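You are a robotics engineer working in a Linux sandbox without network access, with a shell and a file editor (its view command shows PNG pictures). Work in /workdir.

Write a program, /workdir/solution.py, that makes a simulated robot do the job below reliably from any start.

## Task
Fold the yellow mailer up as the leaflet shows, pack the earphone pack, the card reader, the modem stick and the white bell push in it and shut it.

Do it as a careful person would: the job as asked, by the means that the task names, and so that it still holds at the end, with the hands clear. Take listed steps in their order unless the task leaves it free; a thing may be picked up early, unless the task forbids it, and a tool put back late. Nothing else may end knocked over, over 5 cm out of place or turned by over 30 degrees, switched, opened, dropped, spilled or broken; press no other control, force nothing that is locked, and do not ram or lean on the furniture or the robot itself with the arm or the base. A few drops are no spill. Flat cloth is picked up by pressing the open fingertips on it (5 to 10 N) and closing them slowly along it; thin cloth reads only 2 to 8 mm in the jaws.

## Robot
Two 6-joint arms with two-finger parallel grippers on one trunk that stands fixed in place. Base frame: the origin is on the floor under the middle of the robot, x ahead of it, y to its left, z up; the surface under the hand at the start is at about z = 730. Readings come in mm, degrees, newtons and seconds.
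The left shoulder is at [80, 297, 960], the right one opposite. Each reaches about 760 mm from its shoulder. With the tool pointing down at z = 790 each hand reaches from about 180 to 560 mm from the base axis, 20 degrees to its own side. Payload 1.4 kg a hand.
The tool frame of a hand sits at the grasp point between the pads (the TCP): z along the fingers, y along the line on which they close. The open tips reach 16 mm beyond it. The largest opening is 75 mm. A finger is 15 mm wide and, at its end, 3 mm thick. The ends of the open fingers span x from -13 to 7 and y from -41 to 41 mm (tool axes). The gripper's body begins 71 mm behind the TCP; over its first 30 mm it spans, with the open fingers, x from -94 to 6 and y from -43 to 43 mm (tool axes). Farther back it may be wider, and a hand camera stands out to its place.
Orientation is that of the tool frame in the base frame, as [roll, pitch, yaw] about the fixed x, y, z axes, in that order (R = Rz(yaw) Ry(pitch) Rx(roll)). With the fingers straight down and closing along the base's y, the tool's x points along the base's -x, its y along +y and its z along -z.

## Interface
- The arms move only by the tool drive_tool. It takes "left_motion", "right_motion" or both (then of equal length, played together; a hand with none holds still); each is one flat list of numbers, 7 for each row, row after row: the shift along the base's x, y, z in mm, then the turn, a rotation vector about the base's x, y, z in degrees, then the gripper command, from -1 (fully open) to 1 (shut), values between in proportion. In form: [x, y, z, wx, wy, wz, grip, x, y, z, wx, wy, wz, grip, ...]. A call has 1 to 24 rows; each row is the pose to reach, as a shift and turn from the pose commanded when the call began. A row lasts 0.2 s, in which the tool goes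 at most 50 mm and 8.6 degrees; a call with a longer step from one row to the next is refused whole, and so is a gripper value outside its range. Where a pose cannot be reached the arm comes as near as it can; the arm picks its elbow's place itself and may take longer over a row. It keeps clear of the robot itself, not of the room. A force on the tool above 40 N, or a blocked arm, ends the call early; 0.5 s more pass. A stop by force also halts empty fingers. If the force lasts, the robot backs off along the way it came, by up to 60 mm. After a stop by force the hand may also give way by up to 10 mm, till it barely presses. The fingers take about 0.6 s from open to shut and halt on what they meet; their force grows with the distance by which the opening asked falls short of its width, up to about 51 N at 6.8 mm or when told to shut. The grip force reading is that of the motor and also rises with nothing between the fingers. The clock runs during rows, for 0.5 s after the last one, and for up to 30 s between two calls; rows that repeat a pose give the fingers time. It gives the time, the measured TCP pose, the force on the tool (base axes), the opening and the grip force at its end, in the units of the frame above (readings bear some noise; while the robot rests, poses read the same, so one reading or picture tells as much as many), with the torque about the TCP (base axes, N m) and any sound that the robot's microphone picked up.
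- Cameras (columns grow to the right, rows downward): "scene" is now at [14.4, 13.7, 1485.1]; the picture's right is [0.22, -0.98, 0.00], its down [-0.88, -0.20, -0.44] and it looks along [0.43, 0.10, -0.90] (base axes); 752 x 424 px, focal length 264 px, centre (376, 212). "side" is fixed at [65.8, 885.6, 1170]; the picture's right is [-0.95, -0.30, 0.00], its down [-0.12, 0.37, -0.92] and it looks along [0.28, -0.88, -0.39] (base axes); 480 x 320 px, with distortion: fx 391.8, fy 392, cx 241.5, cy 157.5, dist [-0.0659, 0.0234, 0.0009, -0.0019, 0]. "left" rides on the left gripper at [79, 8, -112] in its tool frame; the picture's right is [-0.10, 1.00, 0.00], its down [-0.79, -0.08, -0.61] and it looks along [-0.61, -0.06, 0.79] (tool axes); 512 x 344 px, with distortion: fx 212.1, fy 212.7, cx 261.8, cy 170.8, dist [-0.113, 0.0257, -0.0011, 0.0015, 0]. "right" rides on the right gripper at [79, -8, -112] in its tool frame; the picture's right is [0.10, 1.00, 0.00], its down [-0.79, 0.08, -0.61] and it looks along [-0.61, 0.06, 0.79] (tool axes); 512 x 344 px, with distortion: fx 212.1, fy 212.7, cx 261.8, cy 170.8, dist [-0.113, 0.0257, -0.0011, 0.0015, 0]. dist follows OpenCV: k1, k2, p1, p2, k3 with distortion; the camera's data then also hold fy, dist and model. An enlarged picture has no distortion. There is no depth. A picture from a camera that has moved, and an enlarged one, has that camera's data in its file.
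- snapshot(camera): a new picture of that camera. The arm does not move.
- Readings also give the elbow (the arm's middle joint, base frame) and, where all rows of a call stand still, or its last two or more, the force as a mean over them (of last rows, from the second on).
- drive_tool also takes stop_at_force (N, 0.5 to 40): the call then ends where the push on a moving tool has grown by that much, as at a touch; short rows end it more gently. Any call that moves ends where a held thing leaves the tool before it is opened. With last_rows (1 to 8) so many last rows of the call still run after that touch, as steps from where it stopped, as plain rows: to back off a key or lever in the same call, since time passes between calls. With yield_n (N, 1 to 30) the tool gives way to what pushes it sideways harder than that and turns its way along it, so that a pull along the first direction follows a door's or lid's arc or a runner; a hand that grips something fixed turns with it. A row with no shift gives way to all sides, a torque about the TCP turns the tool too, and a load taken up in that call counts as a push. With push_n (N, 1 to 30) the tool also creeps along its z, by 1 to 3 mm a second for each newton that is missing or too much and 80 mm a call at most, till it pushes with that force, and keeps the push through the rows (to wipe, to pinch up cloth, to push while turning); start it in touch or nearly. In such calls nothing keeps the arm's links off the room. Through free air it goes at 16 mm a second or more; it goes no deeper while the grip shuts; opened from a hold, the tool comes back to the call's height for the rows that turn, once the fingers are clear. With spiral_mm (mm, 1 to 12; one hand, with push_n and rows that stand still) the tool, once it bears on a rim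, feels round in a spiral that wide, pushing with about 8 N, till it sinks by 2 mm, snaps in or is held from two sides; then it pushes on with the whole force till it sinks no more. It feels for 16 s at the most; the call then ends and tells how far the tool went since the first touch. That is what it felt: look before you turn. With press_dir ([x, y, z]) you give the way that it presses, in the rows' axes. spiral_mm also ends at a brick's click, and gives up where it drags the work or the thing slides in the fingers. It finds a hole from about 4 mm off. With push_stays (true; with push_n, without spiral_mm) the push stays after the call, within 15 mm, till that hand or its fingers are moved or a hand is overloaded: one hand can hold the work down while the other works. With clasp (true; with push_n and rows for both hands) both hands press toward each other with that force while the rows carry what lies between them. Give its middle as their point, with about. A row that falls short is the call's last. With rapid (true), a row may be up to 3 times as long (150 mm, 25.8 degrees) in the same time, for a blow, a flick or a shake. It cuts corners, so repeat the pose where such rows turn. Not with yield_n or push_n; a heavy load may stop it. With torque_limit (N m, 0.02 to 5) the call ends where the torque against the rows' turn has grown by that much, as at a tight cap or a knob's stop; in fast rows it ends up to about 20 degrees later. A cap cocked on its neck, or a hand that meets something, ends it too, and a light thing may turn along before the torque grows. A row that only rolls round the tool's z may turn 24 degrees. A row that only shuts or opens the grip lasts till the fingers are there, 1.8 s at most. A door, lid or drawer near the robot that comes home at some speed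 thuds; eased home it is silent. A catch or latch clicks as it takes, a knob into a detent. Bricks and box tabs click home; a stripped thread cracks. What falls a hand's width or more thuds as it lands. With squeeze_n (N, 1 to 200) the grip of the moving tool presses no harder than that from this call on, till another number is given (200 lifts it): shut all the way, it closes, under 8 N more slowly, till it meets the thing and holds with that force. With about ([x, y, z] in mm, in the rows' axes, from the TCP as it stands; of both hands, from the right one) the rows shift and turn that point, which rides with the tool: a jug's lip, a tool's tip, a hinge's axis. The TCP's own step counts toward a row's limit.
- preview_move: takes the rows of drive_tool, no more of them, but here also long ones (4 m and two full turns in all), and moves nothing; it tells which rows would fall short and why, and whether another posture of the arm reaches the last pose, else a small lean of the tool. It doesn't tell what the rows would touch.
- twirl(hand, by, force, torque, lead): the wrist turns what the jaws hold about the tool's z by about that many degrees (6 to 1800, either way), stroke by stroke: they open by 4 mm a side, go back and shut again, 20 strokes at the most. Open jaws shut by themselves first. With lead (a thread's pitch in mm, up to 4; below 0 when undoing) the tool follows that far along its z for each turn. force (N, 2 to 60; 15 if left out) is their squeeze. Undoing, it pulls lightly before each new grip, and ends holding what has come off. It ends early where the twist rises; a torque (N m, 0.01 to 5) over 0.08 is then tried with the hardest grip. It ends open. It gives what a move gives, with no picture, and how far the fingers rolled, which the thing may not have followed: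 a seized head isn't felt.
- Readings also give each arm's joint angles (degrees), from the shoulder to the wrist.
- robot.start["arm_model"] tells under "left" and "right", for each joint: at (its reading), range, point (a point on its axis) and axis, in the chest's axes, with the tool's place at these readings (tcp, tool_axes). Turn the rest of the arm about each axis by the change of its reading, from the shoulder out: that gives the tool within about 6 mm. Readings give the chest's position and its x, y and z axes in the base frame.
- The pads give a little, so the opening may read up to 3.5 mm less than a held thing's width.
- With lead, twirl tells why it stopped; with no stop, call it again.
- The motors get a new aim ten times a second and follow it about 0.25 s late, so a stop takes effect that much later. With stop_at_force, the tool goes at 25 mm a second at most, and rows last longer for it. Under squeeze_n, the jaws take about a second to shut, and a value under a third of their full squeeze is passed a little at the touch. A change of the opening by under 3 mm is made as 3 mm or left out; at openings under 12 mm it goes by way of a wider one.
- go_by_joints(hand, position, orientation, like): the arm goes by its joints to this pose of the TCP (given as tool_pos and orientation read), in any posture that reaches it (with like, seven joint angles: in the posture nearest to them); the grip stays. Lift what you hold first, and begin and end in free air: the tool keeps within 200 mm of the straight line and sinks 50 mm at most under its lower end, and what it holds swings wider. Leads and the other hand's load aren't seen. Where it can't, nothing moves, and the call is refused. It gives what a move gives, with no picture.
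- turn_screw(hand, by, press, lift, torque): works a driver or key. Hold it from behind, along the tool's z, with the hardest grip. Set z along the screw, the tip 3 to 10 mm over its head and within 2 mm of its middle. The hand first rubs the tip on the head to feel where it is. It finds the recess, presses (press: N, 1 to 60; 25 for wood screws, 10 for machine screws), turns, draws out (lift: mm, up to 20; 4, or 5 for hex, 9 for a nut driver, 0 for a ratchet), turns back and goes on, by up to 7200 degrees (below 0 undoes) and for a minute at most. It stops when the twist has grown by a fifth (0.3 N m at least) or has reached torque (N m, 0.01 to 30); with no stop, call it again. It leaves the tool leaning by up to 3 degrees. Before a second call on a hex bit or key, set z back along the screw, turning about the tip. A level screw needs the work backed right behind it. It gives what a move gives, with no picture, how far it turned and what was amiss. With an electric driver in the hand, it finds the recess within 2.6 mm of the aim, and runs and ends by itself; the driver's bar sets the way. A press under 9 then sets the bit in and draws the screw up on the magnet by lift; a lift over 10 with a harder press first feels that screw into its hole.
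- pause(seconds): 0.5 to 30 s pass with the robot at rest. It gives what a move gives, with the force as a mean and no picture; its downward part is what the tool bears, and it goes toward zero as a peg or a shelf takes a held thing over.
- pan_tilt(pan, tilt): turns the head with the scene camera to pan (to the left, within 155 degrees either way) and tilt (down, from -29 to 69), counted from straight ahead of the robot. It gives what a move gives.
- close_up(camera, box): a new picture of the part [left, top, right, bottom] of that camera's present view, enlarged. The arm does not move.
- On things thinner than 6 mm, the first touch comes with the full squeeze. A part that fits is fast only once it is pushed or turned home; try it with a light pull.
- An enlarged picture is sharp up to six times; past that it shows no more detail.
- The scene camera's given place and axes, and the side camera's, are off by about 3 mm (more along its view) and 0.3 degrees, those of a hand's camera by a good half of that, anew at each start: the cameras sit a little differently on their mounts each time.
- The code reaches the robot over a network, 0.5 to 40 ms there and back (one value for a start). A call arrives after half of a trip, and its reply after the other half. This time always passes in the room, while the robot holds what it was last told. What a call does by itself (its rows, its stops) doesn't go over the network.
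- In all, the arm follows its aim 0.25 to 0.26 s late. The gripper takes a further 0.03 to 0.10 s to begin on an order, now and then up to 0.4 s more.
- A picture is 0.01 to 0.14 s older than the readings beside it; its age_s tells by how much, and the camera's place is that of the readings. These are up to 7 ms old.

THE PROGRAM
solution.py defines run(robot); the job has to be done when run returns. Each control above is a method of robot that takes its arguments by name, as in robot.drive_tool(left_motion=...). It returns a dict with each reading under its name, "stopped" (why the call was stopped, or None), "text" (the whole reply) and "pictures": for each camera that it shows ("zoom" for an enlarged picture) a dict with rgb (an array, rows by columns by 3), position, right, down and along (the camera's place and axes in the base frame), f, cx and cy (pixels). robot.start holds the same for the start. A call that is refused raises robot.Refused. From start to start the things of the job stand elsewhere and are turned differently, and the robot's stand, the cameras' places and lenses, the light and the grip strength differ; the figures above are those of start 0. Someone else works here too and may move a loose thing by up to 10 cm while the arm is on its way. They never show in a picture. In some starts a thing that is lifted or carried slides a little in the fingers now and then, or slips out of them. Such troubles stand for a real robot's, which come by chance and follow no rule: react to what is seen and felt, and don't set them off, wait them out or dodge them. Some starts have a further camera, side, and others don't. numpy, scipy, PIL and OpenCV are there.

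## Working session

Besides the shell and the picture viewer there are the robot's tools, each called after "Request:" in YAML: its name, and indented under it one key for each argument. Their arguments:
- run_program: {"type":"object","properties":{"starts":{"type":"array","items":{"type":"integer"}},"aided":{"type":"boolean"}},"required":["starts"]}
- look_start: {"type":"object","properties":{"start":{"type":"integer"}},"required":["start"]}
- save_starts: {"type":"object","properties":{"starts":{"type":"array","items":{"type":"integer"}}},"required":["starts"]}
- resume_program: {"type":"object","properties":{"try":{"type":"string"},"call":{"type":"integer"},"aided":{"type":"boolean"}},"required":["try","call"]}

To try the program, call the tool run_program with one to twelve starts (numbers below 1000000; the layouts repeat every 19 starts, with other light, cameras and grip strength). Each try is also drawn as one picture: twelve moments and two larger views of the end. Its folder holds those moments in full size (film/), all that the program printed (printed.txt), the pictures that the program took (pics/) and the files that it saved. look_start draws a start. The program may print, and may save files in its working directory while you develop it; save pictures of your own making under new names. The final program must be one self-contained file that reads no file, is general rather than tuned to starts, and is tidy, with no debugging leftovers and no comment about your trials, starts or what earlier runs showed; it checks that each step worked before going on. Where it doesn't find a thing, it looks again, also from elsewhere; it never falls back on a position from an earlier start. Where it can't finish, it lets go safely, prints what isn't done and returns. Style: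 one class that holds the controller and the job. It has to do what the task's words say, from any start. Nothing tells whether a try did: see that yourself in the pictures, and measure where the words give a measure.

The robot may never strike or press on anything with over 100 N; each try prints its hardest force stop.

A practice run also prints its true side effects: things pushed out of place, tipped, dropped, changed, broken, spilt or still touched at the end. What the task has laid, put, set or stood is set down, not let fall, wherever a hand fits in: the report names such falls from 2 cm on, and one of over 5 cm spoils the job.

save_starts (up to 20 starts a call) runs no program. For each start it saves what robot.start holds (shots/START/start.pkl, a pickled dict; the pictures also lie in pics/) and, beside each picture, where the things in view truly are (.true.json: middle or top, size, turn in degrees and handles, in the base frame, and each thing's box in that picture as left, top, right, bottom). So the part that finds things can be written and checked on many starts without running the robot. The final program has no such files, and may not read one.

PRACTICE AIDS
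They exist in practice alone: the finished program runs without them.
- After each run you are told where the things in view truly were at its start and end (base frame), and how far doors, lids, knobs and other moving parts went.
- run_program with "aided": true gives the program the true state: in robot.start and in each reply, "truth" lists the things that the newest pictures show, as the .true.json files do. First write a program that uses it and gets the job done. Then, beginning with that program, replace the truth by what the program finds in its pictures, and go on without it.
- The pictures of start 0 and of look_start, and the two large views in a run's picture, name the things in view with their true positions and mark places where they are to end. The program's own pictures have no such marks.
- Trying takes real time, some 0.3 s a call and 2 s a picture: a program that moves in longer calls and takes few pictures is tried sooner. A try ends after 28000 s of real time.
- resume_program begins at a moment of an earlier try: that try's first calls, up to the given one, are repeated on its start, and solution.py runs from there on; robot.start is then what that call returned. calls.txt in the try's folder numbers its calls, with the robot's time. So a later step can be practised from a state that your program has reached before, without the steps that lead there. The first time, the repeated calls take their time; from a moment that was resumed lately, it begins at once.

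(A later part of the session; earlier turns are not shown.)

```bash
cd /workdir && cat src/2_vision.py src/3_hands.py
```

```text
    # ------------------------------------------------------------------ seeing

    @staticmethod
    def with_colours(picture):
        picture = {key: np.array(value) if isinstance(value, list) else value for key, value in picture.items()}
        smooth = cv2.GaussianBlur(picture['rgb'].astype(np.float32), (0, 0), 0.7)
        yellow = (smooth[..., 0] + smooth[..., 1]) / 2 - smooth[..., 2]
        overexposure = np.interp(smooth[..., 1], [170, 235, 255], [1, 1.4, 2.4]).astype(np.float32)
        chroma = overexposure * yellow / (smooth.mean(2) + 12)
        face = (chroma > 0.6) & (smooth[..., 1] > 0.55 * smooth[..., 0])
        return {**picture, 'smooth': smooth, 'yellow': yellow, 'chroma': chroma, 'value': smooth.max(2), 'face': face}

    def snapshot(self, camera):
        return self.with_colours(self.call('snapshot', camera=camera)['pictures'][camera])

    def trued(self, camera):
        """A picture with its camera where it has been found to be."""
        picture = self.snapshot(camera)
        if camera not in HANDS:
            return displaced(picture, self.scene_error, picture['position'])
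        error = arm_errors(camera, self.read_joints(camera), camera=True) @ self.arm[camera]
        return displaced(picture, error, self.read_tool(camera)[0])

    def enlarged(self, points):
        """A close picture from the head of the part of the table that holds these points."""
        pixels = project(self.scene, points)
        size = np.array(self.scene['rgb'].shape[1::-1])
        half = size * min(0.5, np.max(np.ptp(pixels, axis=0) / 2 / size))
        middle = np.clip((pixels.min(0) + pixels.max(0)) / 2, half, size - half)
        box = np.r_[middle - half, middle + half].round().astype(int).tolist()
        picture = self.with_colours(self.call('close_up', camera='scene', box=box)['pictures']['zoom'])
        return displaced(picture, self.scene_error, picture['position'])

    @staticmethod
    def from_above(picture, layer, xs, ys, height):
        grid = np.stack([*np.meshgrid(xs, ys, indexing='ij'), np.full((len(xs), len(ys)), TABLE + height)], -1)
        return sample(picture[layer], project(picture, grid))

    def find_blank(self, picture):
        """The flat blank's rough pose, by matching its shape with what is yellow."""
        cell, half = 5.0, 66
        xs, ys = np.arange(-250, 1000, cell), np.arange(-700, 700, cell)
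        chroma, value = (np.nan_to_num(self.from_above(picture, layer, xs, ys, CARD)) for layer in ('chroma', 'value'))
        seen = np.where((chroma > 0.42) & (value > 90), 1, np.where(value > 70, -1, -0.2)).astype(np.float32)
        found = []
        for yaw in range(-90, 91, 3):
            shape = np.zeros((2 * half + 1,) * 2, np.uint8)
            for panel in PANELS.values():
                corners = panel.outline @ rz(yaw)[:2, :2].T / cell + half
                cv2.fillPoly(shape, [(corners[:, ::-1] * 16).astype(np.int32)], 1, shift=4)
            template = 2 * shape.astype(np.float32) - cv2.dilate(shape, np.ones((9, 9), np.uint8))
            _, score, _, (column, row) = cv2.minMaxLoc(cv2.matchTemplate(seen, template, cv2.TM_CCORR))
            found.append((score / shape.sum(), xs[row + half], ys[column + half], yaw))
        score, *pose = max(found)
        return np.array(pose) if score > 0.5 else None

    @staticmethod
    def yellow_edges(picture, pixels, normals, reach):
        """How far along each normal the yellow ends, and whether it does."""
        steps = np.arange(-reach - 3, reach + 3.01, 0.5)
        lines = pixels[:, None] + steps[None, :, None] * normals[:, None]
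        yellow, chroma, value = (sample(picture[layer], lines) for layer in ('yellow', 'chroma', 'value'))
        slope, steps = np.nan_to_num(yellow[:, 5:-7] - yellow[:, 7:-5]), steps[6:-6]
        border = (chroma[:, :-12] > 0.42) & (chroma[:, 12:] < 0.25) & (value[:, 12:] > 0.35 * value[:, :-12])
        score = np.where(border, slope, 0) * np.exp(-0.5 * (steps / (reach + 1)) ** 2)
        best, rows = score.argmax(1), np.arange(len(pixels))
        found = (score[rows, best] > 8) & (best > 0) & (best < len(steps) - 1)
        best = np.clip(best, 1, len(steps) - 2)
        before, peak, after = (slope[rows, best + k] for k in (-1, 0, 1))
        fine = np.clip((before - after) / 2 / np.minimum(before - 2 * peak + after, -1e-6), -1, 1)
        return steps[best] + fine / 2, found

    def fit_flat(self, picture, model, spread, reaches):
        """Fit the flat blank's edge. model(x) gives the camera and the pose; returns x, its information, the points met."""
        edge = blank_rim(5)
        points, outward = np.c_[edge[:, :2], np.full(len(edge), CARD)], np.c_[edge[:, 2:], np.zeros(len(edge))]

        def pixels(x, shift=0):
            camera, pose = model(x)
            return project(camera, (points + shift) @ rz(pose[2]).T + [pose[0], pose[1], TABLE])

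        x, prior = np.zeros(len(spread)), np.diag(np.array(spread, float) ** -2)
        for reach in reaches:
            at = pixels(x)
            normals = (pixels(x, np.cross([0, 0, 1], outward)) - at)[:, ::-1] * [1, -1]
            normals *= (np.sign(np.sum((pixels(x, outward) - at) * normals, 1)) / np.linalg.norm(normals, axis=1))[:, None]
            gaps, found = self.yellow_edges(picture, at, normals, reach)
            jacobian = np.stack([np.sum((pixels(x + 0.05 * e) - at) * normals, 1) / 0.05 for e in np.eye(len(x))], 1)[found]
            gaps, step = gaps[found], np.zeros(len(x))
            for _ in range(6):
                weights = 1 / (1 + ((gaps - jacobian @ step) / (0.2 * reach + 0.2)) ** 2) / (0.25 * reach + 0.5) ** 2
                information = jacobian.T @ (jacobian * weights[:, None]) + prior
                step = np.linalg.solve(information, jacobian.T @ (weights * gaps) - prior @ x)
            x = x + step
        return x, information, int(np.sum(np.abs(gaps - jacobian @ step) < 1))

    def survey(self):
        """Find the flat blank and make it the mark that the head camera is trued by."""
        for pan, tilt in ((0, 62), (15, 55), (-15, 55)):
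            self.call('pan_tilt', pan=pan, tilt=tilt)
            self.scene, self.scene_error = self.snapshot('scene'), np.zeros(6)
            rough = self.find_blank(self.scene)
            if rough is None:
                continue
            edge = blank_rim(20)
            picture = self.enlarged(np.c_[edge[:, :2] + 30 * edge[:, 2:], np.zeros(len(edge))] @ rz(rough[2]).T
                                    + [rough[0], rough[1], TABLE])
            x, _, met = self.fit_flat(picture, lambda x: (displaced(picture, x[3:], picture['position']), rough + x[:3]),
                                      [30, 30, 10, 3, 3, 4, 0.4, 0.4, 0.4], (16, 10, 6, 4, 2, 2))
            if met > 120:
                self.pose, self.scene_error = rough + x[:3], x[3:]
                self.ignore_decoys()
                return
        raise Unfinished('the mailer was not found')

    def ignore_decoys(self):
        """Blank out the robot's own body and whatever else is yellow, such as the drawings on the leaflet."""
        picture = displaced(self.scene, self.scene_error, self.scene['position'])
        apart = cv2.dilate(drawing(picture, self.pose, self.angles), np.ones((11, 11))) == BARE
        self.ignored = cv2.dilate(np.uint8(apart & picture['face']), np.ones((5, 5)))
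        cv2.fillPoly(self.ignored, [project(picture, OWN_BODY).astype(np.int32)], 1)

    def calibrate(self):
        """Learn from the hand cameras' views of the flat blank where the hands really are."""
        views = [((330, 50, 60), (-90, 0, 35)), ((400, 90, 60), (0, 10, 30)), ((440, 70, 90), (-70, 10, 20)),
                 ((350, 60, 70), (-30, -10, 0)), ((300, 230, 70), (-50, 0, 10)), ((380, 200, 70), (-15, 45, 30)),
                 ((470, 220, 80), (-100, -10, 25)), ((290, 210, 90), (-5, 12, 0))]
        seen = {hand: [] for hand in HANDS}
        middle = np.array([0, self.pose[1] / 2, 0])
        for index in range(len(views)):
            self.move({hand: self.aim(hand, *views[(index + 4 * (hand == RIGHT)) % len(views)], FULL, pose=middle)
                       for hand in HANDS}, speed=2, wait=1)
            for hand in HANDS:
                picture, joints, place = self.snapshot(hand), self.read_joints(hand), self.read_tool(hand)[0]
                errors = arm_errors(hand, joints, camera=True)
                guess = errors @ self.arm[hand]
                x, information, met = self.fit_flat(picture, lambda x: (displaced(picture, guess + x, place), self.pose),
                                                    [15] * 3 + [5] * 3, (30, 20, 12, 8, 5, 3, 2, 2))
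                self.note('view', hand, index, guess + x, x, met)
                if met > 50:
                    noise = 0.3 * np.linalg.inv(information) + np.diag([1.0] * 3 + [0.25] * 3) ** 2
                    seen[hand].append((errors, guess + x, np.linalg.inv(noise)))
                    self.arm[hand] = self.fit_arm(seen[hand])
        for hand in HANDS:
            if len(seen[hand]) < 4:
                raise Unfinished(f'the {hand} hand camera does not show the mailer')

    @staticmethod
    def fit_arm(views):
        weights = np.ones(len(views))
        for _ in range(5):
            normal = sum(k * a.T @ w @ a for k, (a, y, w) in zip(weights, views)) + np.diag(ARM_PRIOR ** -2.0)
            fit = np.linalg.solve(normal, sum(k * a.T @ w @ y for k, (a, y, w) in zip(weights, views)))
            weights = [1 / (1 + (y - a @ fit) @ w @ (y - a @ fit) / 30) for a, y, w in views]
        return fit

    def with_kinds(self, picture):
        """Sort the pixels by what they show of the mailer."""
        face = picture['face']
        step = cv2.morphologyEx(np.log(picture['value'] + 20), cv2.MORPH_GRADIENT, np.ones((3, 3))) > 0.13
        dull = (picture['chroma'] > -0.03) | (picture['value'] < 45)
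        near = cv2.dilate(face.astype(np.uint8), np.ones((9, 9))) > 0
        kinds = np.select([face & step, face, dull & near], [STEP, FACE, CUT], BARE).astype(np.uint8)
        views = displaced(self.scene, self.scene_error, self.scene['position']), picture
        warp = cv2.getPerspectiveTransform(*(np.float32(project(view, OWN_BODY)) for view in views))
        kinds[cv2.warpPerspective(self.ignored, warp, kinds.shape[::-1]) > 0] = HIDDEN
        return {**picture, 'kinds': kinds}

    def fit_mailer(self, picture, places=({},)):
        """The pose and fold angles that explain the picture best, and the share of the mailer's pixels that they leave open.

        What is hidden stays as expected.
        """
        expected = {**dict(zip(('x', 'y', 'yaw'), self.pose)), **self.angles}

        def cost(state):
            surprise = sum(np.log1p(((state[name] - angle) / 6) ** 2) for name, angle in self.angles.items())
            return misfit(picture, (state['x'], state['y'], state['yaw']), state) + 15 * surprise

        def jump(state, changes):
            return min([state] + [state | change for change in changes], key=cost)

        def descend(state, ways, steps):
            least = cost(state)
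            for step, way, sign in itertools.product(steps, ways, (1, -1)):
                while True:
                    tried = state | {name: state[name] + sign * step * part for name, part in way.items()}
                    if not -9 < tried['lid'] < 93 or (value := cost(tried)) >= least:
                        break
                    state, least = tried, value
            return state

        def loose(state):
            folded = [hand for hand in HANDS if state[f'{hand} outer'] > 30]
            sprung = [f'{hand} {part}' for hand in folded for part in ('outer', 'inner') if state[f'{hand} outer'] < 80]
            ears = [f'{hand} {wall} ear' for hand in HANDS for wall in ('front', 'back') if hand not in folded]
            walls = ['back', 'front', 'lid'][:2 + (state['back'] > 50)]
            return walls + sprung + ears if sprung + ears else ['lid', 'flap', 'left wing', 'right wing']

        shifts = [{'x': 1}, {'y': 1}, {'yaw': 0.5}]
        guesses = [[{}] + side_states(hand)[::6] * int(30 < expected[f'{hand} outer'] < 80) for hand in HANDS]
        starts = sorted((expected | place for place in places), key=cost)[:12]
        state = min((descend(start | left | right, shifts, (24, 12, 6))
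                     for start, left, right in itertools.product(starts, *guesses)), key=cost)
        for steps in ((24, 12, 6, 3), (4, 2), (2, 1, 0.5)):
            state = descend(state, shifts, steps)
            for hand in HANDS:
                if expected[f'{hand} top']:
                    state = jump(state, side_states(hand))
            for name in loose(state):
                if not name.endswith(('outer', 'inner')):
                    state = jump(state, [{name: angle} for angle in range(0, 94 if name == 'lid' else 106, 3)])
            if 'flap' in loose(state):
                state = jump(state, [{'lid': lid, 'flap': flap} for lid in range(0, 91, 6) for flap in range(-40, 91, 10)])
                trades = [{'lid': 1, 'flap': 2}, {'lid': 1, 'flap': -2}, {'x': 1, 'lid': 0.5}]
            else:
                trades = [{'x': 1, 'front': -1, 'back': 0.3}] + [{'back': 1, 'lid': -1.4}] * ('lid' in loose(state))
            state = descend(state, shifts + [{name: 1} for name in loose(state)] + trades, steps[-3:])
        pose = np.array([state.pop(name) for name in ('x', 'y', 'yaw')])
        return pose, state, misfit(picture, pose, state) / max(np.sum(drawing(picture, pose, state) != BARE), 1)

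    def view_mailer(self):
        corners = np.vstack([PANELS[name].outline @ turn[:, :2].T + shift
                             for name, (turn, shift) in panel_frames(self.pose, self.angles).items()])
        picture = self.enlarged(np.vstack([corners + 55 * (X + Y), corners - 55 * (X + Y)]))
        return self.fit_mailer(self.with_kinds(picture))

    def search_mailer(self, likely):
        """Find the mailer anywhere on the table, upright or tipped over."""
        picture = self.with_kinds(self.enlarged(np.array([(x, y, TABLE) for x in (200, 800) for y in (-520, 520)])))
        poses = [likely, *itertools.product(range(260, 561, 60), range(-300, 301, 60), range(-50, 51, 25))]
        fits = [self.fit_mailer(picture, [{'x': x, 'y': y, 'yaw': yaw, 'tipped': tipped} for x, y, yaw in poses])
                for tipped in {False, self.angles['back'] > 45}]
        self.pose, angles, _ = min(fits, key=lambda fit: misfit(picture, *fit[:2]))
        self.angles['tipped'] = angles['tipped']

    def look(self):
        """See how the mailer lies and how far each of its flaps is folded."""
        pose, angles, doubt = self.view_mailer()
        if doubt > 0.2 or np.linalg.norm(pose - self.pose) > 50:
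            self.search_mailer(pose)
            pose, angles, doubt = self.view_mailer()
        if doubt > 0.7:
            raise Unfinished('the mailer was not recognised')
        self.pose, self.angles = pose, angles
        self.note('look', doubt)
            if moved < 50 and doubt < 0.25:
                return
    # ------------------------------------------------------------------ ways of handling card

    @staticmethod
    def raised(aim, height):
        return aim._replace(point=aim.point + height * Z, force=np.zeros(3))

    @staticmethod
    def backed_off(aim, distance):
        return aim._replace(point=aim.point - distance * aim.rotation[:, 2], force=np.zeros(3))

    @staticmethod
    def above(aim, distance):
        """Backed off along the fingers, but no nearer to the robot's own body."""
        way = np.maximum(-distance * aim.rotation[:, 2], [0, -np.inf, 0])
        return aim._replace(point=aim.point + way, force=np.zeros(3))

    def standing_on(self, aim):
        """The aim raised so that the lowest corner of the fingertips, not their middle, comes to its height."""
        return self.raised(aim, 6.5 * abs(aim.rotation[2, 0]) + (aim.opening / 2 + 3) * abs(aim.rotation[2, 1]))

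    def settle(self, *hands, within=3, most=5):
        """Lean harder toward the aims until the fingertips have got there, as seen from above."""
        given = {hand: self.aims[hand].force for hand in hands}
        for _ in range(4):
            misses = {hand: self.miss(hand) * [1, 1, 0] for hand in hands}
            if max(np.linalg.norm(miss) for miss in misses.values()) < within:
                break
            self.move({hand: self.aims[hand]._replace(
                force=np.clip(self.aims[hand].force + 0.25 * miss, given[hand] - most, given[hand] + most))
                for hand, miss in misses.items()}, speed=0.3)

    def press(self, aims, push):
        """Come down gently and press toward the table."""
        self.move({hand: [self.above(aim, 110), self.above(aim, 30), self.raised(aim, 10)]
                   for hand, aim in aims.items()}, speed=2)
        self.move({hand: self.raised(aim, -2) for hand, aim in aims.items()}, speed=0.2)
        self.move({hand: aim._replace(force=-push * Z) for hand, aim in aims.items()}, speed=0.6)

    def hold(self, hand, x, y, angles, opening=0):
        self.press({hand: self.standing_on(self.aim(hand, (x, y, CARD), angles, opening))}, 19)
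        self.st(hand, 'hold')

    @staticmethod
    def braced(hand, path, holding):
        """Paths for both hands: one works, and the other pushes back from where it holds the mailer."""
        return {hand: path, OTHER[hand]: [holding._replace(force=holding.force - 0.75 * aim.force * [1, 1, 0]) for aim in path]}

    def let_go(self, *hands):
        aims = {hand: self.aims[hand] for hand in hands}
        self.move({hand: [aim._replace(force=aim.force * part) for part in (0.5, 0.2)]
                   + [self.raised(aim, 6), self.above(aim, 30), self.above(aim, 110)] for hand, aim in aims.items()})

    def shut_on_card(self, hand, aim):
        self.move({hand: aim._replace(opening=0)}, wait=4)
        if self.now[hand + '_opening'] < 1:
            raise Unfinished('the fingers closed beside the card')

    def pinch(self, hand, aim):
        """Come along a wall from its free edge and take it by its faces."""
        aim = aim._replace(opening=36)
        self.move({hand: [self.above(aim, 130), self.backed_off(aim, 55)]}, speed=2)
        self.move({hand: aim})
        self.shut_on_card(hand, aim)

    def unpinch(self, hand):
        aim = self.raised(self.aims[hand], 0)
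        self.move({hand: aim}, speed=0.5)
        self.move({hand: aim._replace(opening=30)}, wait=2)
        self.move({hand: [self.backed_off(self.aims[hand], 50), self.above(self.aims[hand], 100)]})

    def crease(self, hand, fold, keys, push, opening=0, finger=0):
        """Fold a flap right over with a fingertip, keep it there until the crease has set, and let it come back.

        keys: rows of the fold's angle, the fingertip's distance from the crease and the hand's three angles.
        """
        keys = np.array(keys, float)

        def aim(angle, lead=(0, 0)):
            radius, *angles = (np.interp(angle, keys[:, 0], column) for column in keys.T[1:])
            point, along, inward = on_flap(fold, angle, radius)
            return self.aim(hand, point, angles, opening, finger, lead[0] * along + lead[1] * inward)

        first, last = keys[[0, -1], 0]
        self.move({hand: [self.above(aim(first), 110), self.above(aim(first), 40)]}, speed=2)
        self.move({hand: aim(first)})
        lead, asked, wanted, reached = np.array([0, push], float), first, first + 25, [-180] * 3
        for _ in range(16):
            self.move({hand: [aim(key, lead) for key in keys[:, 0] if asked < key < wanted] + [aim(wanted, lead)]}, speed=0.7)
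            out, up = np.array([fold.outward, fold.up]) @ (self.tip(hand, finger) - fold.point)
            radius = np.hypot(out, up)
            angle = (np.degrees(np.arctan2(up, out) + CARD / 2 / radius) + 90) % 360 - 90
            if angle > last - 3 or angle < reached[-3] + 4:
                break
            reached.append(angle)
            miss = np.array([np.interp(wanted, keys[:, 0], keys[:, 1]) - radius, radius * np.radians(wanted - angle)])
            lead, asked, wanted = np.clip(lead + 0.12 * miss, [-3, 0], [3, 2 * push + 2]), wanted, min(angle + 20, last + 2)
        self.st(hand, 'creased %.0f r%.0f %s' % (angle, radius, lead), finger)
        self.call('pause', seconds=6)
        self.move({hand: [aim(back) for back in np.linspace(angle, angle / 2 - 8, 6)]}, speed=0.8)
        self.move({hand: self.backed_off(self.aims[hand], 100)}, speed=1.5)

    def park(self, *hands):
        self.move({hand: self.parked(hand) for hand in hands}, speed=2)
        for hand in self.adrift.intersection(hands):
            self.rest_exactly(hand)

    def clear_hands(self):
        """Let go of the mailer wherever the hands are, and take them away."""
        for hand in sorted(HANDS, key=lambda hand: -self.true_tool(hand)[0][2]):
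            aim = self.aims[hand]
            if self.now[hand + '_opening'] > 1:
                aim = aim._replace(opening=max(aim.opening, self.now[hand + '_opening'] + 6, 24))
            for path in ([self.raised(aim, 2)] * 3 + [self.above(aim, 45)], self.raised(self.above(aim, 70), 60)):
                with contextlib.suppress(Unfinished):
                    self.move({hand: path}, squeeze_n=200)
        self.park(*HANDS)

    def until(self, done, step, what, tries=3):
        """Do a step, and do it again if the camera does not show that it has worked."""
        for _ in range(tries):
            if done():
                return
            try:
                step()
                self.park(*HANDS)
            except Unfinished as trouble:
                print(f'{what}: {trouble}')
                self.clear_hands()
            self.look()
        if not done():
            raise Unfinished(f'{what} did not work')
```

```bash
cd /workdir && cat src/4_walls.py src/5_sides.py
```

```text
    # ------------------------------------------------------------------ the front and back walls and their ears

    def slide(self, pose):
        """Carry the flat blank over the table, with a fingertip in the notch at each side of its waist."""
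        start = self.pose

        def spot(hand, part):
            x, y, yaw = start + part * (pose - start)
            return (rz(yaw) @ [135, 126 * SIDE[hand], 0] + [x, y, 1]) * [1, SIDE[hand], 1]

        def aim(hand, part, drag=0):
            way = unit(spot(hand, part + 0.1) - spot(hand, part))
            yaw = max(SIDE[hand] * (start + part * (pose - start))[2] - 105, -112)
            tilt = 12 * unit(spot(hand, 1) - spot(hand, 0))[0]
            return self.aim(hand, spot(hand, part) + 2 * drag * way, (yaw, tilt, 5), force=drag * way - 4 * Z, pose=np.zeros(3))

        self.press({hand: aim(hand, 0) for hand in HANDS}, 4)
        self.st(LEFT, 'landed'); self.st(RIGHT, 'landed')
        self.adrift.update(HANDS)
        self.move({hand: [aim(hand, part, 5) for part in np.linspace(0, 1, 5)] for hand in HANDS}, speed=0.16, push_n=2)
        self.pose = pose
        self.st(LEFT, 'slid'); self.st(RIGHT, 'slid')
        self.settle(*HANDS, within=14)
        self.st(LEFT, 'settled'); self.st(RIGHT, 'settled')
        self.let_go(*HANDS)

    def measure_room(self):
        """How far the table is free at each y. The leaflet is the one large thing on it beside the blank."""
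        plan, xs = self.plan_view('scene'), PLAN[0][:, None]
        covered = np.uint8(~plan['bare'] & ~plan['hidden'])
        cv2.fillConvexPoly(covered, on_plan(plan['camera'], blank_at(self.pose)), 0, shift=4)
        large = cv2.dilate(cv2.erode(covered, np.ones((31, 31))), np.ones((33, 55))) > 0
        self.room = np.where(large & (xs > LEAST_ROOM), xs, xs[-1]).min(0)

    def farthest(self, y, yaw):
        """The largest x at which the flat blank is clear of the leaflet."""
        edge = blank_at((0, y, yaw))
        return np.min(np.interp(edge[:, 1], PLAN[1], self.room) - edge[:, 0])

    def lay_out_pose(self):
        """The nearest pose in which a hand gets at the blank's front edge. Where the table is short, it lies aslant."""
        def nearest(yaw):
            return 232 + 134 * cos(yaw) - 7 * sin(abs(yaw))

        x, y, yaw = self.pose
        if nearest(yaw) - 10 < x < min(435 + abs(yaw), self.farthest(y, yaw) + 35) and abs(y) < 85:
            return self.pose
        y, yaws = np.clip(y, -60, 60), np.linspace(yaw, np.copysign(46, yaw))
        yaw = next((yaw for yaw in yaws if nearest(yaw) <= self.farthest(y, yaw)), yaws[-1])
        return np.array([max(min(x, 410 + abs(yaw), self.farthest(y, yaw) - 8), nearest(yaw)), y, yaw])

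    def swing_pose(self, start):
        """A straight pose that the flat blank can be turned into without sweeping against the leaflet."""
        x = min(self.farthest(*part * start[1:]) for part in np.linspace(0, 1, 5))
        return np.array([np.clip(x - 8, 302, WORK_POSE[0]), 0, 0])

    def lay_out(self):
        self.until(lambda: self.lay_out_pose() is self.pose, lambda: self.slide(self.lay_out_pose()), 'laying out the blank', 10)

    def pry_front(self, hand, push):
        """Lift the front edge by the grip of a pad on it, so far that the back crease keeps it off the table."""
        def aim(angle, out=0, push=0, lift=0):
            point, along, inward = on_flap(base_fold(80), angle, 185.8 + out)
            return self.aim(hand, point, (-90, -4 - 0.7 * angle, 0), 65, -1, lift * inward - push * along)

        holding = self.aims[OTHER[hand]]
        self.move({hand: [self.raised(aim(0, -10), 100), self.raised(aim(0, 8), 12)]}, speed=2)
        self.move({hand: [aim(0, 8), aim(0, 8, 0, -3)]}, speed=0.3)
        self.st(hand, 'table', -1)
        self.move(self.braced(hand, [aim(0, 0, 6, -4)], holding), speed=0.3)
        for down in (8, 12, 16, 20):
            self.move(self.braced(hand, [aim(0, 0, 6, -down)], holding), speed=0.3)
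            self.st(hand, 'down %d' % down, -1)
            if self.tip(hand, -1)[2] < 0.3:
                break
        self.move(self.braced(hand, [aim(0, 0, push, -down)], holding), speed=0.35, wait=1)
        self.st(hand, 'pushed %d' % push, -1)
        for path, speed in (([aim(0, 0, push, -2), aim(1, 0, push), aim(5, 0, push, 1), aim(12, 0, push, 1.5)], 0.17),
                            ([aim(angle, 0, push, 1.5) for angle in (20, 27, 34)], 0.2)):
            self.move(self.braced(hand, path, holding), speed=speed)
            self.st(hand, 'lift', -1)
            if np.linalg.norm(self.tip(hand, -1) - base_fold(80).point) < 171.3:
                self.move(self.braced(hand, [self.raised(self.aims[hand], 30)], holding))
                raise Unfinished('the edge slipped off the finger')
        self.move(self.braced(hand, [aim(26, 0, 0.8 * push), aim(18, 0, 0.5 * push), aim(13, 0, 1), aim(11, 14)], holding),
                  speed=0.5)
        self.st(hand, 'off', -1)

    def on_front(self, hand, base, wall, push=0, y=45, pose=None, lean=20):
        """A pinch on the front wall, with the base swung up about the back crease and the wall at this angle to the table."""
        hinge = on_flap(base_fold(y), base, 123, -CARD / 2)[0]
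        point = on_flap(Fold(hinge, -X, Z), wall, 35, -CARD / 2)[0]
        return self.aim(hand, point, (-90, wall - 90, lean), force=-push * Z, pose=pose)

    def lift_front(self, hand, push):
        """Get a finger under the front edge, take the front wall by its faces and stand it up."""
        def hook(angle, tilt, depth, opening, push=0, out=0):
            point = on_flap(base_fold(76), angle, 185.8 + out)[0]
            aim = self.aim(hand, point, (-90, -tilt, 20), opening, -1, push * (cos(tilt) * X + sin(tilt) * Z))
            return self.backed_off(aim, -depth)._replace(force=aim.force)

        self.hold(OTHER[hand], 108, 25, (-90, 12, 35))
        if self.angles['back'] < 7:
            self.pry_front(hand, push)
        else:
            self.move({hand: [self.raised(hook(12, 20, 16, 45), 90), self.raised(hook(12, 20, 16, 45, out=14), 40)]}, speed=2)
        self.move({hand: [hook(angle, 20, 16, 45, out=14) for angle in (12, 8, 7, 6.2, 5.5)]
                   + [hook(5.5, 20, 16, 45), hook(6.5, 20, 16, 45, 2.5)]}, speed=0.6)
        self.st(hand, 'hook', -1)
        self.move({hand: [hook(13, 32, 20, 36, 3), hook(20, 44, 25, 28, 3), hook(27, 54, 29, 20, 2.5)]}, speed=0.6)
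        self.st(hand, 'shelf', -1)
        self.shut_on_card(hand, self.on_front(hand, 26, 34, -2, 66))
        self.st(hand, 'pinched')
        self.angles.update(front=50, back=10)
        self.move({hand: [self.on_front(hand, base, wall, push, 66)
                          for base, wall, push in ((23, 52, 0), (16, 70, 2), (8, 84, 3), (0, 92, 4))]}, speed=0.7)
        self.st(hand, 'stood')
        self.let_go(OTHER[hand])
        self.park(OTHER[hand])

    def carry(self, hand, pose, y):
        """Take the mailer to another pose by the pinch on its front wall, just off the table. It comes back before it turns."""
        poses, self.pose = np.linspace(self.pose, pose, 5), pose
        poses[1:, 0] = np.minimum(poses[1:, 0], pose[0])
        lift = np.clip(self.tip(hand)[2] - 30, 4, 22)
        self.move({hand: [self.raised(self.on_front(hand, 0, 90, 0, y, each), lift) for each in poses]}, speed=0.7)
        self.settle(hand)
        self.move({hand: self.raised(self.aims[hand], -9)._replace(force=self.aims[hand].force)}, speed=0.2)
        self.st(hand, 'carried')

    def swing_base(self, hand):
        """Swing the base up by the pinch. The nearer to its edge the wall is held, the higher the hand has to go."""
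        self.move({hand: [self.on_front(hand, base, 90, 0, 66) for base in (15, 30, 45, 60, 73, 85)]}, wait=8)
        for _ in range(3):
            if self.tip(hand)[0] < 19:
                self.st(hand, 'short')
                self.move({hand: self.raised(self.aims[hand], 4)}, wait=8)
        self.st(hand, 'swung')

    def start_walls(self, hand, push):
        """Break in the front crease, and the back crease by swinging the base up against the held back wall."""
        if self.angles['front'] < 35:
            self.lift_front(hand, push)
        else:
            self.pinch(hand, self.on_front(hand, 0, max(self.angles['front'], 62), 0, 66))
        self.carry(hand, self.swing_pose(self.pose), 66)
        self.hold(OTHER[hand], 108, 25, (-90, 12, 35))
        self.swing_base(hand)
        self.angles.update(front=56, back=28)
        self.move({hand: [self.on_front(hand, base, 90, 0, 66) for base in (70, 55, 40, 28)]})
        self.st(hand, 'eased')
        self.let_go(OTHER[hand])
        self.park(OTHER[hand])
        self.move({hand: self.on_front(hand, 12, 90, 0, 66)}, speed=0.7)
        self.move({hand: self.on_front(hand, 0, 90, 1, 66)}, speed=0.2)
        self.carry(hand, WORK_POSE, 66)
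        self.move({hand: [self.on_front(hand, 0, wall, 3, 66) for wall in (100, 110, 110, 110, 90, 62)]})
        self.unpinch(hand)

    def crease_back(self):
        """Push the back wall over by the root of a wing, where the finger is clear of the lid."""
        self.hold(RIGHT, 0, 195, (-90, 0, 35), FULL)
        first = min(self.angles['back'] - 11, 36)
        self.angles['back'] = 78
        self.crease(LEFT, wall_fold(1, 104), [(first, 184, -90, 2, 45), (first + 2, 160, -90, 2, 45), (40, 156, -90, 4, 45),
                                              (90, 150, -90, 4, 40), (141, 135, -90, 5, 40)], 1.5, 55, 1)
        self.let_go(RIGHT)

    def crease_front(self):
        self.hold(RIGHT, 14, 62, (-90, -4, 35))
        first = min(self.angles['front'] - 25, 45)
        self.angles['front'] = 80
        keys = [(first, 56, -90, -12, 20), (60, 50, -90, -12, 20), (142, 48, -90, -7, 20)]
        self.crease(LEFT, wall_fold(-1, 50), keys, 5, 35, -1)
        self.let_go(RIGHT)

    def fold_ears(self, hand):
        self.hold(OTHER[hand], 0, 195, (-90, 0, 35), FULL)
        for wall, end, height, keys in (
                ('front', -1, 27, [(-25, 48, -90, 0, 50), (20, 52, -90, 0, 50), (60, 52, -90, 0, 45),
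                                   (100, 46, -90, 0, 30), (156, 42, -90, 5, 15)]),
                ('back', 1, 40, [(-25, 45, -90, -10, 60), (40, 45, -90, -15, 55), (158, 42, -90, -20, 10)])):
            name = f'{hand} {wall} ear'
            if self.angles[name] < 80:
                self.angles[name] = 90
                self.crease(hand, ear_fold(end, self.angles[wall], height), keys, 1.5)
        self.let_go(OTHER[hand])

    def raise_walls(self):
        def start():
            if self.angles['front'] < 35:
                self.lay_out()
            self.mark('slid')
            self.start_walls(LEFT if self.pose[2] < 0 else RIGHT, next(pushes) + abs(self.pose[2]) / 25)

        def stand_back():
            """Where the finger has failed to get under the wing, swing the base once more."""
            (start if self.angles['back'] < next(enough) else self.crease_back)()

        pushes, enough = itertools.cycle((13.2, 14.7, 12)), itertools.cycle((17, 30))
        self.until(lambda: self.angles['front'] > 35 and self.angles['back'] > 17, start, 'starting the walls', 14)
        self.mark('started')
        self.until(lambda: self.angles['back'] > 65, stand_back, 'creasing the back wall', 7)
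        self.until(lambda: self.angles['front'] > 70, self.crease_front, 'creasing the front wall')

    def turn_in_ears(self):
        for hand in HANDS:
            self.until(lambda: min(self.angles[f'{hand} {wall} ear'] for wall in ('front', 'back')) >= 80,
                       lambda: self.fold_ears(hand), f'folding the {hand} ears')

    # ------------------------------------------------------------------ the double side walls

    def under_side(self, hand, angle, radius, opening=0, tilt=58):
        """The upper finger behind the whole side flap, which stands at this angle."""
        part = np.clip((angle - 20) / 60, 0, 1)
        point = on_flap(SIDE_FOLD, angle, radius, 3)[0] + (8 + 7 * part) * X
        return self.aim(hand, point, (0, tilt, 28 + 7 * part), opening, -1)

    def rolling(self, hand, turn, inward=0):
        """One finger on the outer wall and one on the inner wall, which is rolled over by this angle."""
        top = min(turn, 90)
        upper = on_flap(Fold(np.array([15, 98.2 - 6.8 * sin(top), 64.8 + 6.8 * cos(top)]), Z, -Y), turn,
                        np.interp(turn, [45, 180], [42, 52]))[0]
        _, out, up = np.array([15, 100, min(48, upper[2])]) - upper
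        force = (0, -3.5 * max(cos(turn), 0) - inward, -3 * sin(turn) - 2 * (turn > 100))
        return self.aim(hand, upper, (0, np.degrees(np.arctan2(-up, out)), 35), np.hypot(out, up), -1, force)

    def on_side(self, hand, opening=0, push=0, height=20):
        """The jaws astride the double wall."""
        return self.aim(hand, (23, 95.5, height), (0, 0, 42), opening, force=-push * Z)

    def on_top(self, hand, opening, push):
        """The same, so deep that the palm bears on the wall's top."""
        return self.on_side(hand, opening, push, 11)

    def check_clamp(self, hand):
        if not 6 < self.now[hand + '_opening'] < 14:
            raise Unfinished(f'the {hand} side wall is not between the jaws')

    def lift_side(self, hand, lifting):
        """While the other hand lifts the mailer, slip a finger under the side flap, and stand the flap up."""
        holder = OTHER[hand]
        self.move({holder: [lifting(0), lifting(0.5), lifting(1)]}, speed=0.6)
        self.st(holder, 'lifted')
        beside = self.under_side(hand, 8, 155)
        self.move({hand: [self.raised(beside, 100), beside]}, speed=1.5)
        self.move({hand: self.under_side(hand, 11, 117)})
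        self.move({hand: [self.under_side(hand, 15, 116), self.under_side(hand, 20, 114)],
                   holder: [lifting(0.5), lifting(0.12)]}, speed=0.6)
        self.move({holder: [lifting(0), lifting(0)._replace(force=-10 * Z)]}, speed=0.2)
        self.st(holder, 'down')
        self.pose = self.pose - self.miss(holder) * [1, 1, 0]
        path = [self.under_side(hand, *key) for key in ((40, 112, 10), (60, 110, 35, 60), (80, 111, 60, 64), (92, 112, 70, 64))]
        return path + [self.rolling(hand, turn) for turn in (30, 42, 54)]

    def start_side(self, hand, lifting):
        """Stand a side's outer wall up and begin to roll the rest over. Returns how far it is rolled."""
        outer, top, inner = (self.angles[f'{hand} {part}'] for part in ('outer', 'top', 'inner'))
        if outer < 30:
            turn, path = 54, self.lift_side(hand, lifting)
        else:
            turn = np.clip(top + inner + 8, 54, 115)
            behind = self.aim(hand, on_flap(SIDE_FOLD, outer - 12, 48)[0] + 15 * X, (0, 60, 35), 70, 1)
            self.move({hand: [self.raised(self.backed_off(behind, 70), 70), self.backed_off(behind, 60)]}, speed=2)
            path = [behind, self.rolling(hand, 45, 5), self.rolling(hand, turn - 15, 5), self.rolling(hand, turn, 1)]
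        self.angles.update({f'{hand} outer': 51, f'{hand} top': 40, f'{hand} inner': 60})
        for leg in (path[:3], path[3:]):
            self.move(self.braced(hand, leg, lifting(0)._replace(force=-12 * Z)), speed=0.65)
            self.st(hand, 'miss %.0f' % np.linalg.norm(self.miss(hand)), -1)
            if np.linalg.norm(self.miss(hand)) > 25:
                raise Unfinished(f'the {hand} side has caught on something')
        self.st(hand, 'b%d' % turn, -1)
        return turn

    def first_side(self, hand):
        """Roll one side over its ears and keep it clamped, so that it holds the front and back walls upright."""
        def lifting(part):
            return self.raised(self.on_front(helper, 20 * part, 89 + 10 * part, lean=36), 10 * part)

        helper = OTHER[hand]
        self.pinch(helper, self.on_front(helper, 0, self.angles['front'], lean=36))
        turn = self.start_side(hand, lifting)
        self.unpinch(helper)
        behind, upright = (self.aim(helper, on_flap(wall_fold(1, 104), angle, 130)[0], (-90, 4, 40), 55, 1)
                           for angle in (min(self.angles['back'] - 12, 58), 97))
        over = behind._replace(point=self.aims[helper].point + [0, 110 * SIDE[helper], 90])
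        self.move({helper: [over, self.backed_off(behind, 110)]}, speed=2)
        self.move({helper: [behind, self.raised(between(behind, upright, 0.5), 8), upright]}, speed=0.8)
        self.st(helper, 'back', 1)
        self.move({hand: [self.rolling(hand, turn) for turn in np.linspace(turn, 170, 10)]}, speed=0.4)
        self.st(hand, 'b170', 1)
        self.move({hand: self.on_side(hand, push=5)}, wait=6, squeeze_n=14)
        away = between(behind, upright, 0.6)
        self.move({helper: [away, self.backed_off(away, 110), over]}, speed=1.5)
        self.st(hand, 'clamped')
        self.check_clamp(hand)
        self.pinch(helper, self.on_front(helper, 0, 83, 0, 66))
        self.move({helper: self.on_front(helper, 0, 92, 8, 66)}, speed=0.4, wait=3)
        self.move({hand: self.on_side(hand)}, wait=6, squeeze_n=200)
        self.st(hand, 'squeezed')
        self.unpinch(helper)

    def second_side(self, hand):
        """Roll the other side over while the first one serves as the handle."""
        holder = OTHER[hand]
        self.pose = self.pose - self.miss(holder) * [0.3, 1, 0]
        x, _, height = self.tip(holder)
        turn = self.start_side(hand, lambda part: self.aim(holder, (x, 95.5, height + 22 * part), (0, 4 * part, 42)))
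        holding = self.aims[holder]._replace(force=-12 * Z)
        self.move(self.braced(hand, [self.rolling(hand, turn) for turn in np.linspace(turn, 180, 11)], holding), speed=0.5)
        self.st(hand, 'b180', -1)
        self.move({hand: self.aim(hand, (15, 95, 13), (0, 0, 35), force=-4 * Z), holder: holding._replace(force=-3 * Z)}, wait=5)
        self.st(hand, 'squeezed')
        self.check_clamp(hand)

    def rest_palm(self, hand, squeeze):
        """Take the load off the jaws, open them a little and let the palm down on the wall's top."""
        self.move({hand: [self.on_side(hand, 0, 0, 22), self.on_side(hand, 16.5, 0, 18)]}, wait=3, squeeze_n=squeeze)
        self.move({hand: self.on_top(hand, 16.5, 3)}, speed=0.2)

    def seat(self, hands):
        """Work the jaws shut and open while the palm presses on each wall's top, until the tabs have clicked home.

        Shutting brings the tabs over their slots, but they go down only once the jaws no longer clamp the wall.
        """
        pushes = dict.fromkeys(hands, 12)
        for squeeze, hand in itertools.product((24, 24, 32, 21, 24), hands):
            wanted = max(self.loose_tabs - TABS, 0)
            if self.loose_tabs <= 0 or hand not in pushes:
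                continue
            self.rest_palm(hand, squeeze)
            self.move({hand: self.on_top(hand, 0, 1)}, wait=6)
            for _ in range(3):
                self.move({hand: self.on_top(hand, 0, pushes[hand])}, speed=0.4, wait=9)
                self.st(hand, 'shut %.1f' % self.now[hand + '_opening'])
                self.move({hand: self.on_top(hand, 16.5, pushes[hand])}, wait=4)
                if self.loose_tabs <= wanted:
                    del pushes[hand]
                    break
                pushes[hand] = min(pushes[hand] + np.clip((27 - self.now[hand + '_contact_force'][2]) / 3, 0, 2.5), 22)
            self.move({hand: [self.on_top(hand, 16.5, 3), self.on_top(hand, 0, 3)]}, speed=0.4, wait=6)
            self.st(hand, 'seat %d' % pushes.get(hand, 0))
        for hand in hands:
            self.rest_palm(hand, 200)
            self.move({hand: self.on_top(hand, 16.5, 14)}, speed=0.3, wait=2)
            self.move({hand: self.on_top(hand, 16.5, 3)}, speed=0.5)
            self.st(hand, 'home')
        self.seated = self.loose_tabs <= 0

    def side_stands(self, hand):
        return self.angles[f'{hand} outer'] > 80 and self.angles[f'{hand} top'] + self.angles[f'{hand} inner'] > 160

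    def roll_sides(self):
        first = max(HANDS, key=lambda hand: (self.side_stands(hand), self.angles[f'{hand} outer'] < 30))
        hands = sorted((first, OTHER[first]), key=self.side_stands)
        self.loose_tabs, self.seated = max(self.loose_tabs, sum(TABS for hand in HANDS if not self.side_stands(hand))), False
        for hand, roll in ((first, self.first_side), (OTHER[first], self.second_side)):
            if self.side_stands(hand):
                self.pinch(hand, self.on_side(hand))
            else:
                roll(hand)
            self.mark('first' if hand == first else 'second')
        self.seat(hands)
        self.angles.update({f'{hand} {part}': 90 for hand in HANDS for part in ('outer', 'top', 'inner')}, front=90, back=90)
        for hand in hands:
            wide = self.aim(hand, (20, 75, 22), (0, 0, 42), FULL)
            self.move({hand: [self.on_side(hand, 30, 0, 16), wide]}, speed=0.5, wait=2)
            self.move({hand: [self.backed_off(self.raised(wide, 45), 25), self.aim(hand, (0, 120, 120), (0, 0, 30), FULL)]})

    def place_box(self, pose):
        """Carry the box to a pose unless it stands near enough."""
        def move_box():
            hand = LEFT if self.pose[1] > 0 else RIGHT
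            self.pinch(hand, self.on_front(hand, 0, self.angles['front'], 0, 22))
            self.carry(hand, pose, 22)
            self.unpinch(hand)

        self.until(lambda: np.all(np.abs(self.pose - pose) < (16, 30, 7)), move_box, 'placing the box')

    def raise_sides(self):
        def step():
            self.place_box(WORK_POSE)
            self.roll_sides()

        try:
            self.until(lambda: self.seated and all(map(self.side_stands, HANDS)), step, 'rolling the side walls', 5)
        except Unfinished:
            if not all(map(self.side_stands, HANDS)):
                raise
            print('The side walls stand, but not every tab was heard to click.')
```

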